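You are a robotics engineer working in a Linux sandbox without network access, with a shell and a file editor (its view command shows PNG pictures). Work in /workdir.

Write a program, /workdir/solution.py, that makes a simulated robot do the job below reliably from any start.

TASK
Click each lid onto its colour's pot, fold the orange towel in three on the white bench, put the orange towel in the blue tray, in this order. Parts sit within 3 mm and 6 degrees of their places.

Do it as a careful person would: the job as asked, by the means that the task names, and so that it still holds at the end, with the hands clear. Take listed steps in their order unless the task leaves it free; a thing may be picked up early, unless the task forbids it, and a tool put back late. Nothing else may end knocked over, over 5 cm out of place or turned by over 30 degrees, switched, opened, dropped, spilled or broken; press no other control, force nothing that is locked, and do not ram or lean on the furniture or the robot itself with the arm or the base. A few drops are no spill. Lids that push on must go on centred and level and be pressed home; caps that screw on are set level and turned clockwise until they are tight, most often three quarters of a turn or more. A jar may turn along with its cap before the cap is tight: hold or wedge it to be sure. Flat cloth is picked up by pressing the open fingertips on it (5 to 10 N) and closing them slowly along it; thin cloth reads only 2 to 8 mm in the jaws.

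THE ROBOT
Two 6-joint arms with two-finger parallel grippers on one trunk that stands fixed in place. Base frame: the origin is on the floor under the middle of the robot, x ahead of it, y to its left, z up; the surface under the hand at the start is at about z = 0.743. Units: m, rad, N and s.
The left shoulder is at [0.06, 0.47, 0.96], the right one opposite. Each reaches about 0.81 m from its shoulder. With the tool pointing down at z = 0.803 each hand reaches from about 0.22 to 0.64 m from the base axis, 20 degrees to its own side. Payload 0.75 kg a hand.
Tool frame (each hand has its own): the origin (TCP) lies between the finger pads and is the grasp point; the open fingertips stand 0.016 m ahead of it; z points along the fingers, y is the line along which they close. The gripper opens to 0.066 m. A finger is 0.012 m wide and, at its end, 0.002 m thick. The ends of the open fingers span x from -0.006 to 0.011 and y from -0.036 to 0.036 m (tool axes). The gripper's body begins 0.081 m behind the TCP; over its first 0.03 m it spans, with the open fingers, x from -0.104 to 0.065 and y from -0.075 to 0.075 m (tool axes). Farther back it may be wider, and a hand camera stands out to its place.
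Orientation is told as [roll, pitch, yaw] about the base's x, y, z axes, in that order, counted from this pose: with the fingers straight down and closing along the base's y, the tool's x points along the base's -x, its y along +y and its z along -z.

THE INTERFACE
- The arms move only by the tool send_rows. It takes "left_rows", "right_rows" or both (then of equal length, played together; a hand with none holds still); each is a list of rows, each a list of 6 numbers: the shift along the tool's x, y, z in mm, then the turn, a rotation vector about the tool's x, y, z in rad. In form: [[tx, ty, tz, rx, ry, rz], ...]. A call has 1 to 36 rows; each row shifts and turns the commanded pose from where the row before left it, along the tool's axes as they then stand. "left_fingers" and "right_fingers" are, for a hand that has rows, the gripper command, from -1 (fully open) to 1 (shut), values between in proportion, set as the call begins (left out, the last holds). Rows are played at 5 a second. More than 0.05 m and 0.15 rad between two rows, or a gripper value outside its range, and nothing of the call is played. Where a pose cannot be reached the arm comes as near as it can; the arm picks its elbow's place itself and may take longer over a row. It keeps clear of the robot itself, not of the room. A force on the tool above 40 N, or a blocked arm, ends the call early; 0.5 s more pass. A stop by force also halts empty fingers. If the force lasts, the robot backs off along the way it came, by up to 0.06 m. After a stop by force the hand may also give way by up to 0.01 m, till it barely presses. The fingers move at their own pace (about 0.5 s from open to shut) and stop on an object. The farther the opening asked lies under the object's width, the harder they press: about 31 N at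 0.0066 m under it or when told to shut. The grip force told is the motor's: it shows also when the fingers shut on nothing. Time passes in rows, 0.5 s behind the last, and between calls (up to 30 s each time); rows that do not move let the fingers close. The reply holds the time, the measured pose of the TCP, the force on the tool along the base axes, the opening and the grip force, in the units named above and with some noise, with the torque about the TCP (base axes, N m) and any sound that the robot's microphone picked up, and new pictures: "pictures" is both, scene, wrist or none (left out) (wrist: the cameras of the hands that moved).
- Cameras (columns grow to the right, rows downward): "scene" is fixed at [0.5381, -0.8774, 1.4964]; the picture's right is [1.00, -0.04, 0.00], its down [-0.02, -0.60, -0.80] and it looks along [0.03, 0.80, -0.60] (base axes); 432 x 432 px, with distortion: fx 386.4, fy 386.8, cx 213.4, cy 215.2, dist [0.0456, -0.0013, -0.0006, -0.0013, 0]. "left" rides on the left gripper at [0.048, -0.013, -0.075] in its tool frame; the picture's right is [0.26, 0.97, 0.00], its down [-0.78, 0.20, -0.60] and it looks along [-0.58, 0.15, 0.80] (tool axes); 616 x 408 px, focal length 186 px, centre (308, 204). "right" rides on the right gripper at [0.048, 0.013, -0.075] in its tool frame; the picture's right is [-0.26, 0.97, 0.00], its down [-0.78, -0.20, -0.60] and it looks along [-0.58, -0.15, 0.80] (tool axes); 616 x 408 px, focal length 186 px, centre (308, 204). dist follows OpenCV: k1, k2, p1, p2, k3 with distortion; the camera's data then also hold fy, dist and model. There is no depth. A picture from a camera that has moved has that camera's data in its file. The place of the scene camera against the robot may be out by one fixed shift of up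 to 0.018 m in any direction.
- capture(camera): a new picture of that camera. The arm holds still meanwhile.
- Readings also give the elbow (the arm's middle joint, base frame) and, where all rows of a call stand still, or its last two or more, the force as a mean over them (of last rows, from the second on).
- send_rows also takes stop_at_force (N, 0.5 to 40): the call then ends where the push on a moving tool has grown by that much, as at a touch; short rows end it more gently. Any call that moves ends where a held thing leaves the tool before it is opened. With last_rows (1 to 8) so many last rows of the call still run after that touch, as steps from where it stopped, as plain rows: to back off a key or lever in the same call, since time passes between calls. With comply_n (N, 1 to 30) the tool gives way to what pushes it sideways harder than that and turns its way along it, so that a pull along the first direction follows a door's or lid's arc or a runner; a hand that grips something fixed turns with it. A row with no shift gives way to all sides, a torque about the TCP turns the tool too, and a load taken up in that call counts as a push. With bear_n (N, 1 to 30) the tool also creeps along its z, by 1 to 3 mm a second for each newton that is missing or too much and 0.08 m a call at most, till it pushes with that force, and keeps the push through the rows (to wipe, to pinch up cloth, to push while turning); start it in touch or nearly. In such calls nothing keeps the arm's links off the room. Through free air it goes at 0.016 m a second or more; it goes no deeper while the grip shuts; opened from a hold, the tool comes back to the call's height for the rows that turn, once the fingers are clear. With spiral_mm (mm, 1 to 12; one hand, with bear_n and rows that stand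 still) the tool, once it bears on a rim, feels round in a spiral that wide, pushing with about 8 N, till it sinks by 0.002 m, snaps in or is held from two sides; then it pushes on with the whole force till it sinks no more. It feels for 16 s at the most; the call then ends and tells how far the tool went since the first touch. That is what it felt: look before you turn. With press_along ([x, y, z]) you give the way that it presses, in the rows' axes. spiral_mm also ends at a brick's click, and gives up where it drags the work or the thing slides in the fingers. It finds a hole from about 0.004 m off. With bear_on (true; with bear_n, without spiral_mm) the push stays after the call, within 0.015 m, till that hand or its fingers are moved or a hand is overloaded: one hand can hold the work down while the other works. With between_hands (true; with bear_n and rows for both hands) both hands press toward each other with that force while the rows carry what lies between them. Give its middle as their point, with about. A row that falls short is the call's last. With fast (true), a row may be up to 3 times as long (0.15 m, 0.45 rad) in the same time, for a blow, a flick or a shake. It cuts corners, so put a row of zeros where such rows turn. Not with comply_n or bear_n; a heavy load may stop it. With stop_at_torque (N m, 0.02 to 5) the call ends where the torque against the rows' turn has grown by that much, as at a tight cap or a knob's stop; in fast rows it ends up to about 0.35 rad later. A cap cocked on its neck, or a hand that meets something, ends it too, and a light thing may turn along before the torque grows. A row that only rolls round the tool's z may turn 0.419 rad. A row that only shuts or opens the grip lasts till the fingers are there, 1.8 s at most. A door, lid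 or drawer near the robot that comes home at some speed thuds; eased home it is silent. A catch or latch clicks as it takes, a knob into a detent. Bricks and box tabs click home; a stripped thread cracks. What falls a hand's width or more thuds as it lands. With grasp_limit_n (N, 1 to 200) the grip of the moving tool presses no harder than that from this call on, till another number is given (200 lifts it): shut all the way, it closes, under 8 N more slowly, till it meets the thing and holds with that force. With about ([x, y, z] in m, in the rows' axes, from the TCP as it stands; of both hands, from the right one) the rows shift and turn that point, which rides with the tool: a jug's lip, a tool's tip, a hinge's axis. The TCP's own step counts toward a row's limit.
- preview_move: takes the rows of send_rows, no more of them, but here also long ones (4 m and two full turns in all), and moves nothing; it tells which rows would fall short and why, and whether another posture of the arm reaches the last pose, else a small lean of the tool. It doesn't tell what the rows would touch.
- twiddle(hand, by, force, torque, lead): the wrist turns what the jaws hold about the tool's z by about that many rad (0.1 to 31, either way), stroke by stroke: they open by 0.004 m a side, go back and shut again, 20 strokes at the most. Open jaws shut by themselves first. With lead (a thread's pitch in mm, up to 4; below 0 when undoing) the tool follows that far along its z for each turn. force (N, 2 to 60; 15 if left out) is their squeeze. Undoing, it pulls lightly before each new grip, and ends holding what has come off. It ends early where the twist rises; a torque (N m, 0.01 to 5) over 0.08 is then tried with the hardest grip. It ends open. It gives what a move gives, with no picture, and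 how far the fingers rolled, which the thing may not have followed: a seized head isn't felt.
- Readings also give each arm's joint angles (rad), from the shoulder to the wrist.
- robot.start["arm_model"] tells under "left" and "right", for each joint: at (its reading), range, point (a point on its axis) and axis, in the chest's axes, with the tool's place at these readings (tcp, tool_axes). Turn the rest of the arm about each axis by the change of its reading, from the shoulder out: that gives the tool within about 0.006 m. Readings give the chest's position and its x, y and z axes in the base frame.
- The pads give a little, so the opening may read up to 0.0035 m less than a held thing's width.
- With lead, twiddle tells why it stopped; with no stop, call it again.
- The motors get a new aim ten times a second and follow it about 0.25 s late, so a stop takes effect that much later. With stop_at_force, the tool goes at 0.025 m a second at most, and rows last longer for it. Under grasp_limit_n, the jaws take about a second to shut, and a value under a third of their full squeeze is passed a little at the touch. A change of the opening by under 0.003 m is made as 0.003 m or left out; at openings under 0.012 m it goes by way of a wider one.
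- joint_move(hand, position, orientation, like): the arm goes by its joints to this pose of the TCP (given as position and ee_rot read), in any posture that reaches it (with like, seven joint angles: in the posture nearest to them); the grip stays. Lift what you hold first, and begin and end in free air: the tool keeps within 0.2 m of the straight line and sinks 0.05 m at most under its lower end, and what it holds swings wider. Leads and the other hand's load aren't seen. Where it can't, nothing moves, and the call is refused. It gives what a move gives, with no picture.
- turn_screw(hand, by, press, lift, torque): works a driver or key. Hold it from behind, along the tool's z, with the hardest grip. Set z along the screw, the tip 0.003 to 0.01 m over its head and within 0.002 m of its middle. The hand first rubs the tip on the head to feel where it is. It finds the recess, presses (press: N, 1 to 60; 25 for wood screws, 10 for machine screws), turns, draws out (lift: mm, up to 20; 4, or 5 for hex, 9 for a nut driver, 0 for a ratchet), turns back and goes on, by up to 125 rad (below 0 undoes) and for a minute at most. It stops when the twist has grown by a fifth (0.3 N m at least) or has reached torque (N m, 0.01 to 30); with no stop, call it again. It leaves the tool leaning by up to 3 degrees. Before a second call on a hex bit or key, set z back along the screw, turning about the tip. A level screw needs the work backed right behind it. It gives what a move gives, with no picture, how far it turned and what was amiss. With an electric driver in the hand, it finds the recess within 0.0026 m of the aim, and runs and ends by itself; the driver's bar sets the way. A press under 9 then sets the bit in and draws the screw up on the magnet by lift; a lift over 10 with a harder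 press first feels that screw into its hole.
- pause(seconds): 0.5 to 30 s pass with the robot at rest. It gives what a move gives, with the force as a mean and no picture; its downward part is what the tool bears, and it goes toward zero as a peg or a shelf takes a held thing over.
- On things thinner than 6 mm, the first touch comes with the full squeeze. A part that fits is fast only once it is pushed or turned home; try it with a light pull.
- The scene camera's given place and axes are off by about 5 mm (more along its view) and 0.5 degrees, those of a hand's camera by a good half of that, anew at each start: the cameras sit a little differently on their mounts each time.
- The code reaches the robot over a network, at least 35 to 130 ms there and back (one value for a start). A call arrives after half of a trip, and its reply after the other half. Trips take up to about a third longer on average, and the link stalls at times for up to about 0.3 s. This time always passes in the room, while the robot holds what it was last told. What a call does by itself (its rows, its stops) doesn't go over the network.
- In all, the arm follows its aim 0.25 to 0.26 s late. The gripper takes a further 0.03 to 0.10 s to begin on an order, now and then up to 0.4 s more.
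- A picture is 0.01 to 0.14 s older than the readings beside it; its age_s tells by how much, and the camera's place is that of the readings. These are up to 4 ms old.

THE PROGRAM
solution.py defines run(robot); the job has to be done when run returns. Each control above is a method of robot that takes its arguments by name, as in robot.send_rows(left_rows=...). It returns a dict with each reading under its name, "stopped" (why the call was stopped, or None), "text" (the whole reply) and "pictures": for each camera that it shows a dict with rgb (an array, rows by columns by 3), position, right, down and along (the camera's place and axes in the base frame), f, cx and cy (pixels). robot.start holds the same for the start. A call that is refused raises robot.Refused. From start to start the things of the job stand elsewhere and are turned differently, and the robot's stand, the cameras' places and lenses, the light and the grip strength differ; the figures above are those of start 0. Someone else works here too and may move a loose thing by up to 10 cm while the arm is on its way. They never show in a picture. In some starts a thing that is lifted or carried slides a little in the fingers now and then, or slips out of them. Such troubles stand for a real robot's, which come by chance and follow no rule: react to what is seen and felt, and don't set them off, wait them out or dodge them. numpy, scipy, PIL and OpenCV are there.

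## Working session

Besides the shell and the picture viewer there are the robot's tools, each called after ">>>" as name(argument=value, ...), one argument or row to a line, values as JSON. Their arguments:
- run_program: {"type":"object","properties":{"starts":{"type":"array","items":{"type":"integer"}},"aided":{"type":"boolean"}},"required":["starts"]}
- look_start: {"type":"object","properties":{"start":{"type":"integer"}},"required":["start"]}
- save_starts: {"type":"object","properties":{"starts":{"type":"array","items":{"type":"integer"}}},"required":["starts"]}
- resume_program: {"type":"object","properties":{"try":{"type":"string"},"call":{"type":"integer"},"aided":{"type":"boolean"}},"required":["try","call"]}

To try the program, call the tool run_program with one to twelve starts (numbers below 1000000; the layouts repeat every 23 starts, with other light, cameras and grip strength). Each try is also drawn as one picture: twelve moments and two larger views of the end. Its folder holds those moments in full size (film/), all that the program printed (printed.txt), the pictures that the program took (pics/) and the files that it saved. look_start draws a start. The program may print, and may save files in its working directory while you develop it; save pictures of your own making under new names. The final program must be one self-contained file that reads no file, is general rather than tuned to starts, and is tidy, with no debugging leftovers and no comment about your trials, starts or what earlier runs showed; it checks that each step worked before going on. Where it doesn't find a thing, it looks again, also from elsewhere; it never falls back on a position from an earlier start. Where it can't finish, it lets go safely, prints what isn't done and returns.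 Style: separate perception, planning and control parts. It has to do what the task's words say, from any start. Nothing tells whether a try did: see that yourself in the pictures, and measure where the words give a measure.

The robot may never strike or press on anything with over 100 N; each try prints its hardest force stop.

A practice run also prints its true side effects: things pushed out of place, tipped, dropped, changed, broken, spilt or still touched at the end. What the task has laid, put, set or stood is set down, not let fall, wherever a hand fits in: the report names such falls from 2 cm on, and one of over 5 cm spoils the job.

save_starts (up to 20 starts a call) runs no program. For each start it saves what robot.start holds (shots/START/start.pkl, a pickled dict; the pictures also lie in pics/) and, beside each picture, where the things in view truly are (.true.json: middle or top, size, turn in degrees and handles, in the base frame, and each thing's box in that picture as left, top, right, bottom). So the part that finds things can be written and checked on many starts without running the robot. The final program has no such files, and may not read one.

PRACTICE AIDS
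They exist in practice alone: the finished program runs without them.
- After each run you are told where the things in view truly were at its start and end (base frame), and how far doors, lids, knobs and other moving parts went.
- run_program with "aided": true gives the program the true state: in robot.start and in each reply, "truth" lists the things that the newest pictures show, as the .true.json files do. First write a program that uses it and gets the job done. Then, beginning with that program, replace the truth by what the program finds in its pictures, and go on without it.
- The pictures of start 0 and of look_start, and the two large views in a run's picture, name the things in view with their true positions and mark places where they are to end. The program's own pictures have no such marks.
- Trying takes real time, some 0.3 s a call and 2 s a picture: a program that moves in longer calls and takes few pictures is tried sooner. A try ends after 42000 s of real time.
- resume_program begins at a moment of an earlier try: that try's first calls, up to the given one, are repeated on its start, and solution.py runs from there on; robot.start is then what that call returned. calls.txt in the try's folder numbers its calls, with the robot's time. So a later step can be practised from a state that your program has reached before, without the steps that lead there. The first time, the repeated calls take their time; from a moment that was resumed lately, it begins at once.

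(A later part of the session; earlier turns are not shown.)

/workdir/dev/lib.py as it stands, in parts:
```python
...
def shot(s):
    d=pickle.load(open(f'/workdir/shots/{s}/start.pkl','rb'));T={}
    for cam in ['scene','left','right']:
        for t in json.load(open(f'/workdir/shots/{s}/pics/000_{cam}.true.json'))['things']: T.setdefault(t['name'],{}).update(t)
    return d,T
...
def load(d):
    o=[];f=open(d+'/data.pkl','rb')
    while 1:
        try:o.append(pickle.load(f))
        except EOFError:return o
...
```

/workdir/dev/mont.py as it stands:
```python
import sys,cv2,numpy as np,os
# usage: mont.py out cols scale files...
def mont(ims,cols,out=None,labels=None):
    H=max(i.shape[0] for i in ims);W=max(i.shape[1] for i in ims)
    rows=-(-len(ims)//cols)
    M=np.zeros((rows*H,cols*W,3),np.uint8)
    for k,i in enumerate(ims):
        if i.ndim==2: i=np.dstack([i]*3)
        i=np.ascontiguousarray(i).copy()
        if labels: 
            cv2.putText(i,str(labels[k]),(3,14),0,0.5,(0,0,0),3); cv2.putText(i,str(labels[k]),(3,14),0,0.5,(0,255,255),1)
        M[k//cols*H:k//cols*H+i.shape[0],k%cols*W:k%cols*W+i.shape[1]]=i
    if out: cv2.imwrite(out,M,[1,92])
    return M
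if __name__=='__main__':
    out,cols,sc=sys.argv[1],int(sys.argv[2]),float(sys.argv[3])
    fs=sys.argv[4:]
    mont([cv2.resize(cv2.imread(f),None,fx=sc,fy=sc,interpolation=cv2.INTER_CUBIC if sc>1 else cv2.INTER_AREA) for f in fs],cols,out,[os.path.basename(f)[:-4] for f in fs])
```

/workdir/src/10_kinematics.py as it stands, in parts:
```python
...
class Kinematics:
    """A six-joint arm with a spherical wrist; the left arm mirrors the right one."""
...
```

```bash
cd /workdir && cat src/10_kinematics.py src/20_camera.py dev/trace.py dev/lib.py dev/t_towel.py
```

```text
# ======================================================================================
# Geometry and arm kinematics
# ======================================================================================

UP = np.array([0.0, 0.0, 1.0])
FINGERS_DOWN = np.diag([-1.0, 1.0, -1.0])


def unit(v):
    v = np.asarray(v, float)
    return v / np.maximum(np.linalg.norm(v, axis=-1, keepdims=True), 1e-12)


def turn(vector):
    return cv2.Rodrigues(np.asarray(vector, float).reshape(3))[0]


def turn_vector(matrix):
    return Rotation.from_matrix(matrix).as_rotvec()


def turn_y(angle):
    c, s = np.cos(angle), np.sin(angle)
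    return np.array([[c, 0, s], [0, 1, 0], [-s, 0, c]])


def turn_z(angle):
    c, s = np.cos(angle), np.sin(angle)
    return np.array([[c, -s, 0], [s, c, 0], [0, 0, 1]])


def turn_between(a, b):
    """The smallest rotation that takes direction a to direction b."""
    a, b = unit(a), unit(b)
    axis = np.cross(a, b)
    return turn(unit(axis) * np.arctan2(np.linalg.norm(axis), a @ b))


def wrap(angle, period=2 * np.pi):
    return (angle + period / 2) % period - period / 2


def heading(v):
    return float(np.arctan2(v[1], v[0]))


def direction(angle):
    return np.array([np.cos(angle), np.sin(angle)])


def across(v):
    return np.stack([-v[..., 1], v[..., 0]], -1)


def at_height(point, z):
    return np.array([point[0], point[1], z], float)


def distance(a, b):
    return float(np.linalg.norm(np.asarray(a) - np.asarray(b)))


@dataclass
class Pose:
    position: np.ndarray
    axes: np.ndarray

    def __iter__(self):
        return iter((self.position, self.axes))

    def place(self, points):
        return self.position + np.asarray(points) @ self.axes.T

    def local(self, points):
        return (np.asarray(points) - self.position) @ self.axes

    def carry(self, inner):
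        return Pose(self.place(inner.position), self.axes @ inner.axes)

    def relative(self, other):
        return Pose(self.local(other.position), self.axes.T @ other.axes)

    def shifted(self, shift):
        return Pose(self.position + shift, self.axes)

    def raised(self, height):
        return self.shifted(UP * height)

    def toward(self, other, share):
        return Pose(self.position + share * (other.position - self.position),
                    self.axes @ turn(share * turn_vector(self.axes.T @ other.axes)))


ORIGIN = Pose(np.zeros(3), np.eye(3))


def span(a, b):
    """The length of the move between two poses; a turn counts as the shift that takes as long."""
    return max(distance(a.position, b.position), 0.333 * np.linalg.norm(turn_vector(a.axes.T @ b.axes)), 1e-6)


class Kinematics:
    """A six-joint arm with a spherical wrist; the left arm mirrors the right one."""

    UPPER_ARM, ELBOW_OFFSET, FOREARM, HAND = 0.3, 0.05955, 0.3, 0.1998
    KINK = np.arctan2(ELBOW_OFFSET, UPPER_ARM)

    def __init__(self, side, model, chest):
        self.side = side
        self.shoulder = np.round(np.array(chest) + model["point"][1], 3)
        self.limits = np.delete(np.array(model["range"]), 2, axis=0)

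    def frames(self, q):
        """Joint axes, points on them, and the tool's position and axes."""
        s = -self.side
        upper = turn_z(s * q[0]) @ turn_y(q[1])
        elbow = self.shoulder + upper @ [self.ELBOW_OFFSET, 0, self.UPPER_ARM]
        fore = upper @ turn_y(q[2]) @ turn_z(s * q[3])
        wrist = elbow + fore[:, 2] * self.FOREARM
        tool = fore @ turn_y(q[4]) @ turn_z(s * q[5])
        axes = np.array([s * UP, upper[:, 1], upper[:, 1], s * fore[:, 2], fore[:, 1], s * tool[:, 2]])
        points = np.array([self.shoulder, self.shoulder, elbow, wrist, wrist, wrist])
        return axes, points, wrist + tool[:, 2] * self.HAND, tool

    def forward(self, q):
        return self.frames(q)[2:]

    def jacobian(self, q):
        axes, points, tcp, _ = self.frames(q)
        return np.vstack([np.cross(axes, tcp - points).T, axes.T])

    def stretch(self, position, axes):
        return distance(position - axes[:, 2] * self.HAND, self.shoulder)

    def inverse(self, position, axes):
        """Joint angles with the elbow up and the wrist bent down."""
        s = -self.side
        w = position - axes[:, 2] * self.HAND - self.shoulder
        a, b = np.hypot(self.UPPER_ARM, self.ELBOW_OFFSET), self.FOREARM
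        bend = np.arccos(np.clip((w @ w - a * a - b * b) / (2 * a * b), -1, 1))
        lift = np.arctan2(np.hypot(w[0], w[1]), w[2]) - np.arctan2(b * np.sin(bend), a + b * np.cos(bend))
        hand = (turn_z(heading(w)) @ turn_y(lift + bend)).T @ axes
        return np.array([s * heading(w), lift - self.KINK, bend + self.KINK, s * heading(hand[:, 2]),
                         np.arccos(np.clip(hand[2, 2], -1, 1)), s * np.arctan2(hand[2, 1], -hand[2, 0])])

    def true_pose(self, reading, errors):
        """Where the tool is when it is read at a pose; `errors` are an angle for each joint and one shift."""
        return Pose(*self.forward(self.inverse(*reading.shifted(errors[6:])) + errors[:6]))

    def reading_at(self, q, errors):
        return Pose(*self.forward(q - errors[:6])).shifted(-errors[6:])

    def within_reach(self, q):
        """The nearest joint angles that keep off the joints' ends and leave the elbow bent."""
        low = np.maximum(self.limits[:, 0] + 0.02, [-np.inf, -np.inf, self.KINK + 0.12, -np.inf, -np.inf, -np.inf])
        return np.clip(q, low, self.limits[:, 1] - 0.02)

    def effort(self, tool):
        """Zero at an easy pose; it grows toward a joint's end, a straight elbow or a straight wrist."""
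        q = self.inverse(*tool)
        beyond = self.stretch(*tool) - np.hypot(self.UPPER_ARM, self.ELBOW_OFFSET) - self.FOREARM
        bend = q[2] - self.KINK - 10 * max(beyond, 0)
        margin = min(np.min(q - self.limits[:, 0]), np.min(self.limits[:, 1] - q), bend - 0.2, q[4] - 0.15)
        return 20 * max(0.1 - margin, 0) + 2 * max(0.6 - bend, 0) + max(0.45 - q[4], 0)


# ======================================================================================
# Perception: pictures and colours
# ======================================================================================

class Picture:
    """One picture with its camera model and white-balanced colours."""

    def __init__(self, data, usual_white=None):
        self.rgb = np.asarray(data["rgb"], np.float32)
        self.position = np.array(data["position"], float)
        self.axes = Rotation.from_matrix(np.column_stack([data["right"], data["down"], data["along"]])).as_matrix()
        self.focal = np.array([data["f"], data.get("fy", data["f"])], float)
        self.centre = np.array([data["cx"], data["cy"]], float) - 0.5
        self.dist = np.array(data.get("dist", np.zeros(5)), float)
        self.white = self.bench_colour() if usual_white is None else usual_white * self.exposure(usual_white)
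        self.colour = np.minimum(self.rgb / self.white, 255 / self.white.max()).astype(np.float32)
        self.hidden = np.zeros(self.rgb.shape[:2], np.float32)
        self.camera, self.mounting = None, None

    def bench_colour(self):
        """The colour that the white bench has in this picture."""
        x, y = np.meshgrid(np.linspace(0.33, 0.85, 60), np.linspace(-0.2, 0.55, 80))
        pixels = self.project(np.stack([x, y, np.full_like(x, NOMINAL_BENCH_Z)], -1).reshape(-1, 3))
        values = sample(self.rgb, pixels[self.shows(pixels)])
        floor = values.min(1)
        values = values[floor >= 0.7 * np.percentile(floor, 92)]
        unclipped = values[values.max(1) < 250]
        tint = np.median(unit(unclipped if len(unclipped) > 30 else values), axis=0)
        return tint * np.median(np.linalg.norm(values, axis=1))

    def exposure(self, usual_white):
        """How much brighter than usual the white things are in this picture."""
        colour = np.minimum(self.rgb[::3, ::3] / usual_white, 255 / usual_white.max())
        floor = colour.min(-1)
        greys = floor[(floor > 0.8 * colour.max(-1)) & (floor > 0.65 * np.percentile(floor, 98))]
        return float(np.clip(np.percentile(greys, 70), 0.45, 1.6)) if len(greys) > 100 else 1.0

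    def project(self, points):
        local = (np.asarray(points) - self.position) @ self.axes
        xy = local[..., :2] / np.maximum(local[..., 2:], 1e-3)
        if self.dist.any():
            k1, k2, p1, p2, k3 = self.dist
            x, y = np.clip(xy[..., 0], -1.5, 1.5), np.clip(xy[..., 1], -1.5, 1.5)
            r2 = x * x + y * y
            gain = 1 + r2 * (k1 + r2 * (k2 + r2 * k3))
            xy = np.stack([x * gain + 2 * p1 * x * y + p2 * (r2 + 2 * x * x),
                           y * gain + 2 * p2 * x * y + p1 * (r2 + 2 * y * y)], -1)
        return xy * self.focal + self.centre

    def rays(self, pixels):
        xy = (np.asarray(pixels, float) - self.centre) / self.focal
        if self.dist.any():
            xy = cv2.undistortPoints(xy.reshape(-1, 1, 2), np.eye(3), self.dist).reshape(xy.shape)
        return unit(np.concatenate([xy, np.ones_like(xy[..., :1])], -1) @ self.axes.T)

    def on_plane(self, pixels, point, normal=UP):
        rays = self.rays(pixels)
        reach = (np.asarray(point) - self.position) @ normal / np.minimum(rays @ normal, -1e-3)
        return self.position + rays * reach[..., None]

    def shows(self, pixels, border=1):
        size = np.array(self.rgb.shape[1::-1])
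        return np.all((pixels >= border) & (pixels <= size - 1 - border), axis=-1)

    def sees(self, points):
        pixels = self.project(points)
        return self.shows(pixels, 5) & (sample(self.hidden, pixels) < 0.01)

    def hiding(self, mask):
        """The same picture with more of it counted as hidden."""
        other = copy.copy(self)
        other.hidden = np.maximum(self.hidden, mask)
        return other


def sample(image, pixels):
    """Interpolated image values at an array of (column, row) places; zero outside."""
    pixels = np.asarray(pixels, np.float32)
    flat = np.clip(pixels.reshape(-1, 2), -1e4, 1e4)
    grid = np.concatenate([flat, np.zeros((1024 - len(flat) % 1024, 2), np.float32)]).reshape(-1, 1024, 2)
    values = cv2.remap(image, grid, None, cv2.INTER_LINEAR, borderMode=cv2.BORDER_CONSTANT)
    return values.reshape((-1,) + image.shape[2:])[:len(flat)].reshape(pixels.shape[:-1] + image.shape[2:])


def hsv(colour):
    """Hue in degrees, saturation and value of an array of colours."""
    flat = np.ascontiguousarray(colour, np.float32).reshape(-1, 1, 3)
    return np.moveaxis(cv2.cvtColor(flat, cv2.COLOR_RGB2HSV).reshape(colour.shape), -1, 0)


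def has_hue(colour, name, least_saturation=0.3, least_value=0.2):
    hue, saturation, value = hsv(colour)
    middle, width = HUES[name]
    return (np.abs(wrap(hue - middle, 360)) < width) & (saturation > least_saturation) & (value > least_value)


def purity(colour, name):
    """How purely each pixel shows a hue, whatever its brightness; zero on anything grey."""
    pure = cv2.cvtColor(np.float32([[[HUES[name][0] % 360, 1, 1]]]), cv2.COLOR_HSV2RGB)[0, 0]
    return np.maximum(colour @ unit(pure - pure.mean()).astype(np.float32) / (colour.max(-1) + 0.1), 0)


def disc(radius):
    return cv2.getStructuringElement(cv2.MORPH_ELLIPSE, (2 * int(round(radius)) + 1,) * 2)


def morph(mask, operation, radius):
    return cv2.morphologyEx(mask.astype(np.uint8), operation, disc(radius)) > 0


def regions(mask, least_area=1):
    """The connected parts of a mask, largest first."""
    count, labels, stats, _ = cv2.connectedComponentsWithStats(mask.astype(np.uint8))
    order = sorted(range(1, count), key=lambda k: -stats[k, cv2.CC_STAT_AREA])
    return [labels == k for k in order if stats[k, cv2.CC_STAT_AREA] >= least_area]


class TopView:
    """A picture redrawn from straight above for things at one height; columns run along x, rows along y."""

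    def __init__(self, picture, z, low=(0.15, -0.7), high=(1.0, 1.05), cell=0.002):
        self.low, self.cell, self.z = np.array(low, float), cell, z
        x, y = np.meshgrid(*[a + cell * np.arange(round((b - a) / cell)) for a, b in zip(low, high)])
        self.grid = np.stack([x, y], -1)
        pixels = picture.project(np.stack([x, y, np.full_like(x, z)], -1))
        self.colour = sample(picture.colour, pixels)
        self.seen = sample(1 - picture.hidden, pixels) > 0.99

    def place(self, cells):
        return self.low + np.asarray(cells, float) * self.cell

    def cells(self, places):
        return (np.asarray(places, float)[..., :2] - self.low) / self.cell

    def at(self, image, places):
        return sample(np.asarray(image, np.float32), self.cells(places))


# ---- development only ----
import pickle
np.set_printoptions(suppress=True,precision=4,linewidth=200)
class Tap:
    "records calls; TAP.say writes to log.txt"
    def __init__(s,robot):
        s.r=robot; s.start=robot.start; s.Refused=robot.Refused; s.last=robot.start; s.n=0; s.f=open('log.txt','w'); s.data=[]; s.t=0; s.pk=open('data.pkl','wb')
        globals()['TAP']=s
    def __getattr__(s,k):
        def call(**kw):
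            r=getattr(s.r,k)(**kw); s.n+=1; s.last=r; s.t=r.get('time',s.t)
            if r['stopped']: s.say('STOPPED',r['stopped'])
            for l in r['text'].split('\n'):
                if not l.startswith(('left_','right_','time','chest','left joints','right joints','taken','stopped','stops so far')): s.say('TEXT',l[:200])
            return r
        return call
    def say(s,*a): print('#%d %.0fs'%(s.n,s.t),*a,file=s.f,flush=True)
    def keep(s,**kw): pickle.dump(dict(kw,n=s.n),s.pk); s.pk.flush()
    def T(s,n):
        o={}
        for t in s.last.get('truth',[]):
            if t['name']==n:o.update(t)
        return o
def picdata(P): return dict(rgb=P.rgb.astype(np.uint8),position=P.position,right=P.axes[:,0],down=P.axes[:,1],along=P.axes[:,2],f=P.focal[0],fy=P.focal[1],cx=P.centre[0]+.5,cy=P.centre[1]+.5,dist=P.dist,white=P.white,hidden=np.packbits(P.hidden>0))
_hp=Rig.hand_picture;_sp=Rig.scene_picture
def hp(s,arm):
    P=_hp(s,arm); TAP.keep(kind='pic',cam=arm.name,pic=picdata(P),joints=arm.joints,pose=tuple(arm.pose),opening=arm.opening,truth=TAP.last.get('truth')); return P
def sp(s):
    P=_sp(s); TAP.keep(kind='pic',cam='scene',pic=picdata(P),truth=TAP.last.get('truth')); return P
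Rig.hand_picture=hp;Rig.scene_picture=sp
def brief(x):
    if isinstance(x,Fit): return 'Fit%s %s %s'%(x.position.round(4),np.degrees(turn_vector(x.axes)).round(1),x.support)
    if isinstance(x,Pose): return 'Pose%s'%x.position.round(3)
    if isinstance(x,Arm): return x.name
    if isinstance(x,Picture): return 'pic:'+str(x.camera)
    if isinstance(x,np.ndarray): return str(x.round(3).tolist()) if x.size<13 else 'arr%s'%(x.shape,)
    if isinstance(x,(float,np.floating)): return '%.3f'%x
    if isinstance(x,(list,tuple)): return '('+', '.join(map(brief,x[:8]))+')'
    if isinstance(x,dict): return '{'+', '.join(brief(k)+':'+brief(v) for k,v in x.items())+'}'
    if hasattr(x,'__dataclass_fields__'): return type(x).__name__+brief(list(vars(x).values()))
    return str(x)[:40]
def spy(owner,*names,pre=True):
    for n in names:
        f=globals()[n] if owner is None else getattr(owner,n)
        def g(*a,_f=f,_n=n,**k):
            if pre: TAP.say('>',_n,*[brief(x) for x in a[(owner is not None):]])
            r=_f(*a,**k)
            if r is not None or not pre: TAP.say('<',_n,brief(r))
            return r
        if owner is None: globals()[n]=g
        else: setattr(owner,n,g)
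import os
START=int(os.getcwd().split('start')[-1].split('_')[0]) if 'start' in os.getcwd() else 0
def _plain(v):
    if isinstance(v,Picture): return ('Picture',{k:x for k,x in vars(v).items() if k!='mounting'})
    return ('Pose',v.position,v.axes) if isinstance(v,Pose) else v
def _rich(v):
    if isinstance(v,tuple) and v[0]=='Pose': return Pose(*v[1:])
    if isinstance(v,tuple) and v[0]=='Picture':
        p=Picture.__new__(Picture);vars(p).update(v[1]);return p
    return v
def checkpoint(rig,tag):
    st=dict(survey=vars(rig.survey),white=rig.scene_white,arms=[{k:_plain(v) for k,v in vars(a).items() if k!='kinematics'} for a in rig.arms],start={k:v for k,v in TAP.start.items() if k!='pictures'})
    pickle.dump(st,open('state%d.pkl'%TAP.n,'wb'));TAP.say('CHECKPOINT',tag)
def restore(robot,path):
    st=pickle.load(open(path,'rb'));robot.start=st['start'];robot.n=int(path.split('state')[-1][:-4]);rig=Rig(robot);vars(rig.survey).update(st['survey']);rig.scene_white=st['white']
    for a,d in zip(rig.arms,st['arms']): vars(a).update({k:_rich(v) for k,v in d.items()})
    return rig
import glob,pickle,json,sys
sys.path.insert(0,'/workdir/dev')
from mont import mont
for f in sorted(glob.glob('/workdir/src/*.py')): exec(compile(open(f).read(),f,'exec'))
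np.set_printoptions(suppress=True,precision=3,linewidth=170)
def shot(s):
    d=pickle.load(open(f'/workdir/shots/{s}/start.pkl','rb'));T={}
    for cam in ['scene','left','right']:
        for t in json.load(open(f'/workdir/shots/{s}/pics/000_{cam}.true.json'))['things']: T.setdefault(t['name'],{}).update(t)
    return d,T
def bgr(c,g=200): return np.ascontiguousarray(np.clip(c[...,::-1]*g,0,255).astype(np.uint8))
def load(d):
    o=[];f=open(d+'/data.pkl','rb')
    while 1:
        try:o.append(pickle.load(f))
        except EOFError:return o
def pic(e):
    P=Picture(e['pic'],e['pic']['white']);P.hidden=np.unpackbits(e['pic']['hidden']).reshape(P.hidden.shape).astype(np.float32);return P
def truth(e):
    T={}
    for t in e['truth'] or []: T.setdefault(t['name'],{}).update(t)
    return T
def draw(P,shape,f,im=None,col=(0,255,0),k=1):
    im=cv2.resize(bgr(P.colour),None,fx=k,fy=k,interpolation=cv2.INTER_CUBIC) if im is None else im
    for c in shape(f.local(P.position)):
        for p in (P.project(f.place(c.points))+.5)*k-.5:
            if abs(p).max()<5000: cv2.circle(im,tuple((p*16).round().astype(int).tolist()),14,col,-1,cv2.LINE_AA,4)
    return im
def crop(im,c,r):
    c=np.round(c).astype(int); im=cv2.copyMakeBorder(im,2000,2000,2000,2000,cv2.BORDER_CONSTANT); c=np.clip(c,-1000,2500)+2000
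    return im[c[1]-r:c[1]+r,c[0]-r:c[0]+r].copy()
def towel_image(t,size=300,tr=None,label='',half=None):
    V=t.view;half=half or np.abs(t.outline-t.centre).max()+.02;k=size/(2*half)
    g=np.stack(np.meshgrid(*[np.arange(size)]*2),-1)/k+t.centre-half;im=bgr(V.at(V.colour,g))
    px=lambda p:tuple(((np.asarray(p)[:2]-t.centre+half)*k).round().astype(int).tolist())
    for p in t.outline: cv2.circle(im,px(p),0,(0,0,0),-1)
    for p in tr or []: cv2.circle(im,px(p),2,(255,0,0),-1)
    cv2.putText(im,label,(2,11),0,.38,(0,0,0));return im,px
def sheet_of(ims,cols):
    ims=ims+[ims[0]*0]*(-len(ims)%cols);cv2.imwrite('/workdir/view/a.jpg',np.vstack([np.hstack(ims[i:i+cols]) for i in range(0,len(ims),cols)]))
from lib import *
import re,os
if not os.path.exists('towels.pkl'):
    S=[]
    for d in sorted(glob.glob('../runs/01[67]_start*')): S.append((d.split('start')[1],[e for e in load(d) if e['cam']=='right'][-1]))
    for d in sorted(glob.glob('../runs/013_start*')):
        D=load(d)
        for n,tag in re.findall(r'#(\d+) \d+s SEE (lay[123])',open(d+'/log.txt').read()):
            S.append((d.split('start')[1]+tag,[e for e in D if e['cam']=='right' and e['n']<=int(n)][-1]))
    pickle.dump(S,open('towels.pkl','wb'))
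ims=[]
for name,e in pickle.load(open('towels.pkl','rb')):
    T=truth(e);tt=T['orange towel'];z=min(p[2] for p in tt['own_corners'])
    t=see_towel(pic(e),Pose(np.array([.585,0,z]),np.eye(3)));H=t.hems();sh=t.sheet(np.array([1.,0]))
    im,px=towel_image(t,230,tt['own_corners'],'%s %.2f/%.2f m%.2f r%.0f %d'%(name,t.area/.29/.38,tt['lies_open'],H[0].merit,t.raggedness(sh)*1000,t.whole))
    if tt['lies_open']>.9: print(name,round(sh.length,3),round(sh.width,3),[round(t.stripe_across(sh,s*(sh.length/2-.033)),2) for s in(-1,1)],end=' | ')
    for h,c in zip(H[:1],[(0,160,0)]):
        cv2.arrowedLine(im,px(h.corners[0]),px(h.corners[1]),c,1,tipLength=.04)
    ims.append(im)
sheet_of(ims[:40],8)
```

```bash
cd /workdir && python - <<'E'
import json,glob
for s in range(23):
    t=json.load(open(f'shots/{s}/pics/000_scene.true.json'))
    if s==0: print(json.dumps(t)[:2500])
    T={x['name']:x for x in (t if isinstance(t,list) else t['things'])}
    def f(n): 
        x=T.get(n)
        return None if not x else [round(v,3) for v in x['centre'][:2]]+[round(x.get('yaw',0))]
    print(s,[ (n[:10],f(n)) for n in T if 'lid' not in n])
E
```

```text
{"time_s": 0.0, "things": [{"name": "paint pot block", "centre": [0.593, 0.523, 0.77], "size": [0.17, 0.17, 0.054], "yaw": -75.0, "tilt": 0, "foot_top_z": [0.743, 0.797], "box": [186, 136, 238, 172]}, {"name": "purple pot lid", "centre": [0.416, 0.462, 0.751], "size": [0.049, 0.049, 0.016], "yaw": -50.0, "tilt": 0, "foot_top_z": [0.743, 0.759], "box": [160, 160, 173, 170]}, {"name": "green pot lid", "centre": [0.327, 0.465, 0.751], "size": [0.049, 0.049, 0.016], "yaw": -26.0, "tilt": 0, "foot_top_z": [0.743, 0.759], "box": [137, 160, 151, 169]}, {"name": "yellow pot lid", "centre": [0.294, 0.317, 0.751], "size": [0.049, 0.049, 0.016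], "yaw": -70.0, "tilt": 0, "foot_top_z": [0.743, 0.759], "box": [122, 180, 137, 191]}, {"name": "red pot lid", "centre": [0.44, 0.262, 0.751], "size": [0.049, 0.049, 0.016], "yaw": -49.0, "tilt": 0, "foot_top_z": [0.743, 0.759], "box": [163, 188, 177, 199]}, {"name": "blue pot lid", "centre": [0.326, 0.645, 0.751], "size": [0.049, 0.049, 0.016], "yaw": -100.0, "tilt": 0, "foot_top_z": [0.743, 0.759], "box": [142, 141, 153, 148]}, {"name": "orange towel", "centre": [0.41, 0.078, 0.764], "corners": [[0.313, 0.053, 0.755], [0.349, -0.019, 0.744], [0.506, 0.049, 0.753], [0.386, 0.184, 0.744]], "top_z": 0.796, "own_corners": [[0.346, 0.13, 0.744], [0.428, 0.164, 0.769], [0.502, 0.103, 0.744], [0.349, -0.019, 0.744]], "lies_open": 0.22, "box": [124, 200, 188, 250]}, {"name": "white bench", "top": [0.574, 0.157, 0.743], "size": [1.18, 0.68], "yaw": -89.0}, {"name": "blue tray", "top": [0.46, -0.215, 0.747], "size": [0.2, 0.36], "yaw": -89.0}, {"name": "blue tray", "centre": [0.46, -0.215, 0.76], "size": [0.21, 0.37, 0.035], "yaw": -89.0, "tilt": 0, "foot_top_z": [0.743, 0.778], "box": [82, 260, 246, 340]}]}Traceback (most recent call last):
  File "<stdin>", line 9, in <module>
  File "<stdin>", line 8, in f
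KeyError: 'centre'
```

```bash
cd /workdir/dev && python - <<'E'
from lib import *
for s in range(23):
    d,T=shot(s)
    b=T['white bench'];tr=T['blue tray'];bl=T['paint pot block'];tw=T['orange towel']
    print(s,'bench',b['top'],b['yaw'],'tray',tr['top'][:2],tr['yaw'],'block',bl['centre'][:2],bl['yaw'],'towel',tw['centre'][:2],'c3',tw['own_corners'][3][:2],'c2',tw['own_corners'][2][:2])
d,T=shot(0)
print(Kinematics(1,d['arm_model']['left'],d['chest position']).limits, Kinematics(-1,d['arm_model']['right'],d['chest position']).shoulder)
E
grep -h "towel" ../runs/013_start2/printed.txt | head; ls ../runs/013_start2 ../runs/017_start23; cat ../runs/017_start23/log.txt | tail -5
```

```text
0 bench [0.574, 0.157, 0.743] -89.0 tray [0.46, -0.215] -89.0 block [0.593, 0.523] -75.0 towel [0.41, 0.078] c3 [0.349, -0.019] c2 [0.502, 0.103]
1 bench [0.602, 0.08, 0.73] -88.0 tray [0.494, -0.294] -88.0 block [0.583, 0.497] 120.0 towel [0.507, 0.033] c3 [0.485, -0.117] c2 [0.579, 0.072]
2 bench [0.572, 0.022, 0.743] -94.0 tray [0.426, -0.339] -94.0 block [0.54, 0.273] -91.0 towel [0.487, -0.022] c3 [0.423, -0.143] c2 [0.558, 0.0]
3 bench [0.573, 0.055, 0.749] -91.0 tray [0.449, -0.314] -91.0 block [0.644, 0.385] -5.0 towel [0.475, 0.085] c3 [0.499, -0.05] c2 [0.559, 0.129]
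4 bench [0.595, 0.03, 0.741] -94.0 tray [0.451, -0.331] -94.0 block [0.74, 0.383] 101.0 towel [0.525, -0.005] c3 [0.458, -0.093] c2 [0.601, 0.005]
5 bench [0.57, 0.001, 0.744] -97.0 tray [0.407, -0.352] -97.0 block [0.616, 0.425] 161.0 towel [0.412, -0.048] c3 [0.364, -0.192] c2 [0.513, -0.063]
6 bench [0.599, 0.019, 0.73] -96.0 tray [0.442, -0.337] -96.0 block [0.614, 0.322] -47.0 towel [0.458, -0.009] c3 [0.452, -0.168] c2 [0.589, 0.037]
../runs/013_start2:
calls.txt
data.pkl
film
film.png
log.txt
pics
printed.txt
solution.py
state120.pkl
state138.pkl
state156.pkl
state174.pkl
state189.pkl
state204.pkl
state222.pkl

../runs/017_start23:
calls.txt
data.pkl
film
film.png
log.txt
pics
printed.txt
solution.py
state156.pkl
#144 177s > find_block
#147 180s > push_block_back
#155 195s SEE heap
#156 198s CHECKPOINT lids
#156 198s [ 17.1183   1.5373  -4.4167 -31.9245  -0.9087   7.8419  -2.1572   1.8036  -0.8932] [ 24.1355   1.3707  -0.5779 -69.0891  10.8098  14.6421   3.6209   2.0328   1.4904] 0.7356823590059763Traceback (most recent call last):
  File "<stdin>", line 4, in <module>
KeyError: 'white bench'
```

View /workdir/start0/pics/000_scene.png

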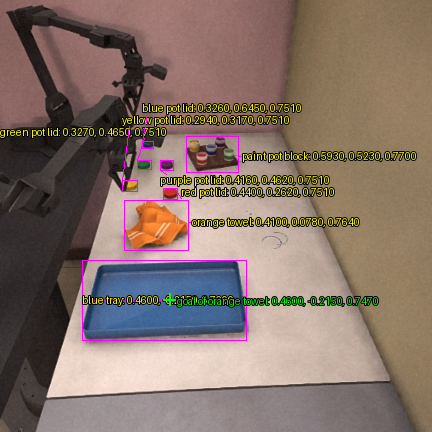

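```bash
cd /workdir/dev && python - <<'E'
from lib import *
for s in range(23):
    d,T=shot(s)
    b=T.get('white bench',dict(top=0,yaw=0));tr=T['blue tray'];bl=T['paint pot block'];tw=T['orange towel']
    print(s,'B',b['top'],'tr',tr['centre'][:2],tr['yaw'],'bl',bl['centre'][:2],'tw',tw['centre'][:2],tw['own_corners'][3][:2],tw['own_corners'][2][:2])
d,T=shot(0)
print(Kinematics(1,d['arm_model']['left'],d['chest position']).limits.T, Kinematics(-1,d['arm_model']['right'],d['chest position']).shoulder)
E
grep -E "SEE|cost|PINCH|dir" ../runs/013_start2/log.txt | cut -c1-250; cat ../src/45_survey.py | head -60
```

```text
0 B [0.574, 0.157, 0.743] tr [0.46, -0.215] -89.0 bl [0.593, 0.523] tw [0.41, 0.078] [0.349, -0.019] [0.502, 0.103]
1 B [0.602, 0.08, 0.73] tr [0.494, -0.294] -88.0 bl [0.583, 0.497] tw [0.507, 0.033] [0.485, -0.117] [0.579, 0.072]
2 B [0.572, 0.022, 0.743] tr [0.426, -0.339] -94.0 bl [0.54, 0.273] tw [0.487, -0.022] [0.423, -0.143] [0.558, 0.0]
3 B [0.573, 0.055, 0.749] tr [0.449, -0.314] -91.0 bl [0.644, 0.385] tw [0.475, 0.085] [0.499, -0.05] [0.559, 0.129]
4 B [0.595, 0.03, 0.741] tr [0.451, -0.331] -94.0 bl [0.74, 0.383] tw [0.525, -0.005] [0.458, -0.093] [0.601, 0.005]
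5 B [0.57, 0.001, 0.744] tr [0.407, -0.352] -97.0 bl [0.616, 0.425] tw [0.412, -0.048] [0.364, -0.192] [0.513, -0.063]
6 B [0.599, 0.019, 0.73] tr [0.442, -0.337] -96.0 bl [0.614, 0.322] tw [0.458, -0.009] [0.452, -0.168] [0.589, 0.037]
7 B 0 tr [0.441, -0.34] -97.0 bl [0.717, 0.225] tw [0.559, -0.036] [0.517, -0.165] [0.608, 0.004]
8 B [0.578, 0.048, 0.733] tr [0.447, -0.318] -92.0 bl [0.637, 0.267] tw [0.523, 0.07] [0.505, -0.061] [0.621, 0.097]
9 B [0.573, -0.026, 0.738] tr [0.415, -0.381] -96.0 bl [0.591, 0.356] tw [0.491, -0.066] [0.412, -0.197] [0.574, -0.083]
10 B [0.571, 0.039, 0.74] tr [0.435, -0.326] -92.0 bl [0.61, 0.273] tw [0.462, -0.019] [0.443, -0.166] [0.536, 0.016]
11 B [0.574, -0.013, 0.742] tr [0.412, -0.367] -97.0 bl [0.645, 0.419] tw [0.503, -0.055] [0.466, -0.206] [0.58, -0.021]
12 B [0.663, -0.021, 0.748] tr [0.513, -0.38] -95.0 bl [0.594, 0.399] tw [0.593, -0.079] [0.535, -0.177] [0.669, -0.109]
13 B 0 tr [0.436, -0.249] -96.0 bl [0.612, 0.447] tw [0.555, 0.093] [0.511, -0.047] [0.636, 0.097]
14 B [0.565, 0.056, 0.73] tr [0.442, -0.313] -90.0 bl [0.617, 0.424] tw [0.448, 0.033] [0.418, -0.109] [0.535, 0.06]
15 B [0.592, 0.067, 0.735] tr [0.437, -0.29] -96.0 bl [0.657, 0.445] tw [0.471, 0.035] [0.406, -0.088] [0.551, 0.035]
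16 B [0.584, 0.079, 0.745] tr [0.453, -0.287] -92.0 bl [0.665, 0.34] tw [0.433, 0.044] [0.426, -0.099] [0.52, 0.077]
17 B [0.582, 0.085, 0.736] tr [0.431, -0.273] -95.0 bl [0.634, 0.457] tw [0.468, 0.051] [0.403, -0.088] [0.546, 0.079]
18 B 0 tr [0.46, -0.304] -96.0 bl [0.67, 0.473] tw [0.569, 0.026] [0.503, -0.104] [0.648, 0.028]
19 B [0.603, 0.093, 0.75] tr [0.451, -0.265] -95.0 bl [0.711, 0.432] tw [0.536, 0.088] [0.525, -0.069] [0.63, 0.112]
20 B [0.568, 0.061, 0.749] tr [0.444, -0.307] -91.0 bl [0.645, 0.388] tw [0.409, 0.006] [0.366, -0.137] [0.494, 0.029]
21 B [0.581, 0.003, 0.747] tr [0.442, -0.36] -93.0 bl [0.472, 0.354] tw [0.484, 0.031] [0.459, -0.105] [0.569, 0.04]
22 B [0.547, 0.371, 0.748] tr [0.44, -0.002] -88.0 bl [0.526, 0.763] tw [0.497, 0.308] [0.437, 0.186] [0.567, 0.301]
[[-3.054 -1.815  0.035 -3.054 -1.833 -3.054]
 [ 3.054  1.222  3.107  3.054  2.199  3.054]] [ 0.06 -0.47  0.96]
#119 154s SEE lay0 0.27 0.065 [[0.399, 0.019, 0.003], [0.537, 0.068, 0.003], [0.558, 0.0, 0.003], [0.423, -0.143, 0.004]] [0.164, 0.146, 0.071, 0.197]
#120 156s dir [-0.9975  0.0711]
#120 156s cost 4.458881366916085
#124 169s PINCH True 0.035 9 [('r', 0.0008, 0), ('l', 0.0022, 48)]
#137 187s SEE lay1 0.73 0.035 [[0.612, -0.089, 0.003], [0.529, 0.171, 0.005], [0.243, 0.15, 0.006], [0.279, -0.105, 0.021]] [0.334, 0.273, 0.287, 0.258]
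#138 189s dir [ 0.9975 -0.0711]
#138 189s cost 0.6753789934855273
#142 201s PINCH True 0.035 9 [('r', 0.0017, 30), ('l', 0.002, 0)]
#155 218s SEE lay2 0.96 0.017 [[0.599, -0.14, 0.008], [0.641, 0.115, 0.003], [0.269, 0.174, 0.004], [0.24, -0.117, 0.007]] [0.36, 0.258, 0.377, 0.292]
#156 220s dir [ 0.9975 -0.0711]
#156 220s cost 0.5686270443835184
#160 234s PINCH True 0.035 9 [('r', 0.002, 0), ('l', 0.0017, 0)]
#173 252s SEE lay3 0.96 0.025 [[0.288, -0.139, 0.013], [0.292, 0.114, 0.022], [0.654, 0.105, 0.019], [0.645, -0.15, 0.013]] [0.357, 0.253, 0.362, 0.255]
#174 254s cost 2.5651554837341277
#178 262s PINCH True 0.035 9 [('r', 0.0025, 30), ('l', 0.0078, 42)]
#188 271s SEE fold0 0.58 0.026 [[0.29, -0.137, 0.011], [0.306, 0.114, 0.022], [0.438, 0.1, 0.009], [0.443, -0.137, 0.022]] [0.153, 0.252, 0.133, 0.237]
#189 273s cost 0.7393456206580729
#193 288s PINCH True 0.035 9 [('r', 0.0022, 0), ('l', 0.0017, 0)]
#203 299s SEE fold1 0.35 0.036 [[0.558, -0.143, 0.015], [0.559, 0.114, 0.003], [0.443, 0.102, 0.014], [0.453, -0.133, 0.015]] [0.105, 0.257, 0.117, 0.235]
#204 301s cost 0.1261878894418823
#208 310s PINCH True 0.055 12 [('r', 0.0087, 0)]
#221 336s SEE tray 0.29 0.048 [[0.552, -0.271, 0.012], [0.322, -0.348, 0.007], [0.308, -0.383, 0.008], [0.54, -0.327, 0.024]] [0.059, 0.243, 0.038, 0.239]
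# ======================================================================================
# Perception: what all sightings say together
# ======================================================================================

class Survey:
    """One Kalman filter over the bench's height, the places of the rigid things and the cameras' errors."""

    ARM_ERROR = [0.025, 0.008, 0.008, 0.07, 0.05, 0.06, 0.012, 0.007, 0.006]

    def __init__(self):
        self.slots, self.mean, self.covariance = {}, np.zeros(0), np.zeros((0, 0))
        self.assume("height", [NOMINAL_BENCH_Z], [0.01])
        self.assume("scene", np.zeros(6), [0.012] * 3 + [0.008] * 3)

    def __contains__(self, name):
        return name in self.slots

    def __getitem__(self, name):
        return self.mean[self.slots[name]]

    @property
    def bench_z(self):
        return float(self["height"][0])

    def pose(self, name):
        return Pose(at_height(self[name], self.bench_z), turn_z(self[name][2]))

    def assume(self, name, mean, spread):
        """Begins an entry afresh."""
        if name not in self:
            self.slots[name] = len(self.mean) + np.arange(len(mean))
            self.mean, self.covariance = np.r_[self.mean, mean], block_diag(self.covariance, np.eye(len(mean)))
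        slots = self.slots[name]
        self.mean[slots] = mean
        self.covariance[slots] = self.covariance[:, slots] = 0
        self.covariance[slots, slots] = np.square(spread)

    def update(self, names, misfit, noise, limit=np.inf):
        """Draws the named entries toward a misfit of zero; False if the misfit is too large to be true."""
        slots = np.concatenate([self.slots[name] for name in names])
        miss = misfit(self.mean[slots])
        slope = np.zeros((len(miss), len(self.mean)))
        slope[:, slots] = derivative(misfit, self.mean[slots])
        weight = np.linalg.inv(slope @ self.covariance @ slope.T + noise)
        surprise = np.sqrt(miss @ weight @ miss)
        if surprise > limit:
            return False
        gain = self.covariance @ slope.T @ weight / max(1.0, surprise / 3) ** 2
        self.mean = self.mean - gain @ miss
        self.covariance = self.covariance - gain @ slope @ self.covariance
        return True

    def add_arm(self, name, kinematics):
        """An arm's joints are off by degrees, but such that its fingertips are off by millimetres only."""
        self.assume(name, np.zeros(9), self.ARM_ERROR)
        place = at_height(kinematics.shoulder + [0.45, 0, 0], NOMINAL_BENCH_Z + 0.05)
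        slope = kinematics.jacobian(kinematics.inverse(place, FINGERS_DOWN))[:3]
        self.update([name], lambda errors: slope @ errors[:6] + errors[6:], np.eye(3) * 0.005 ** 2)

    def aim(self, picture):
```

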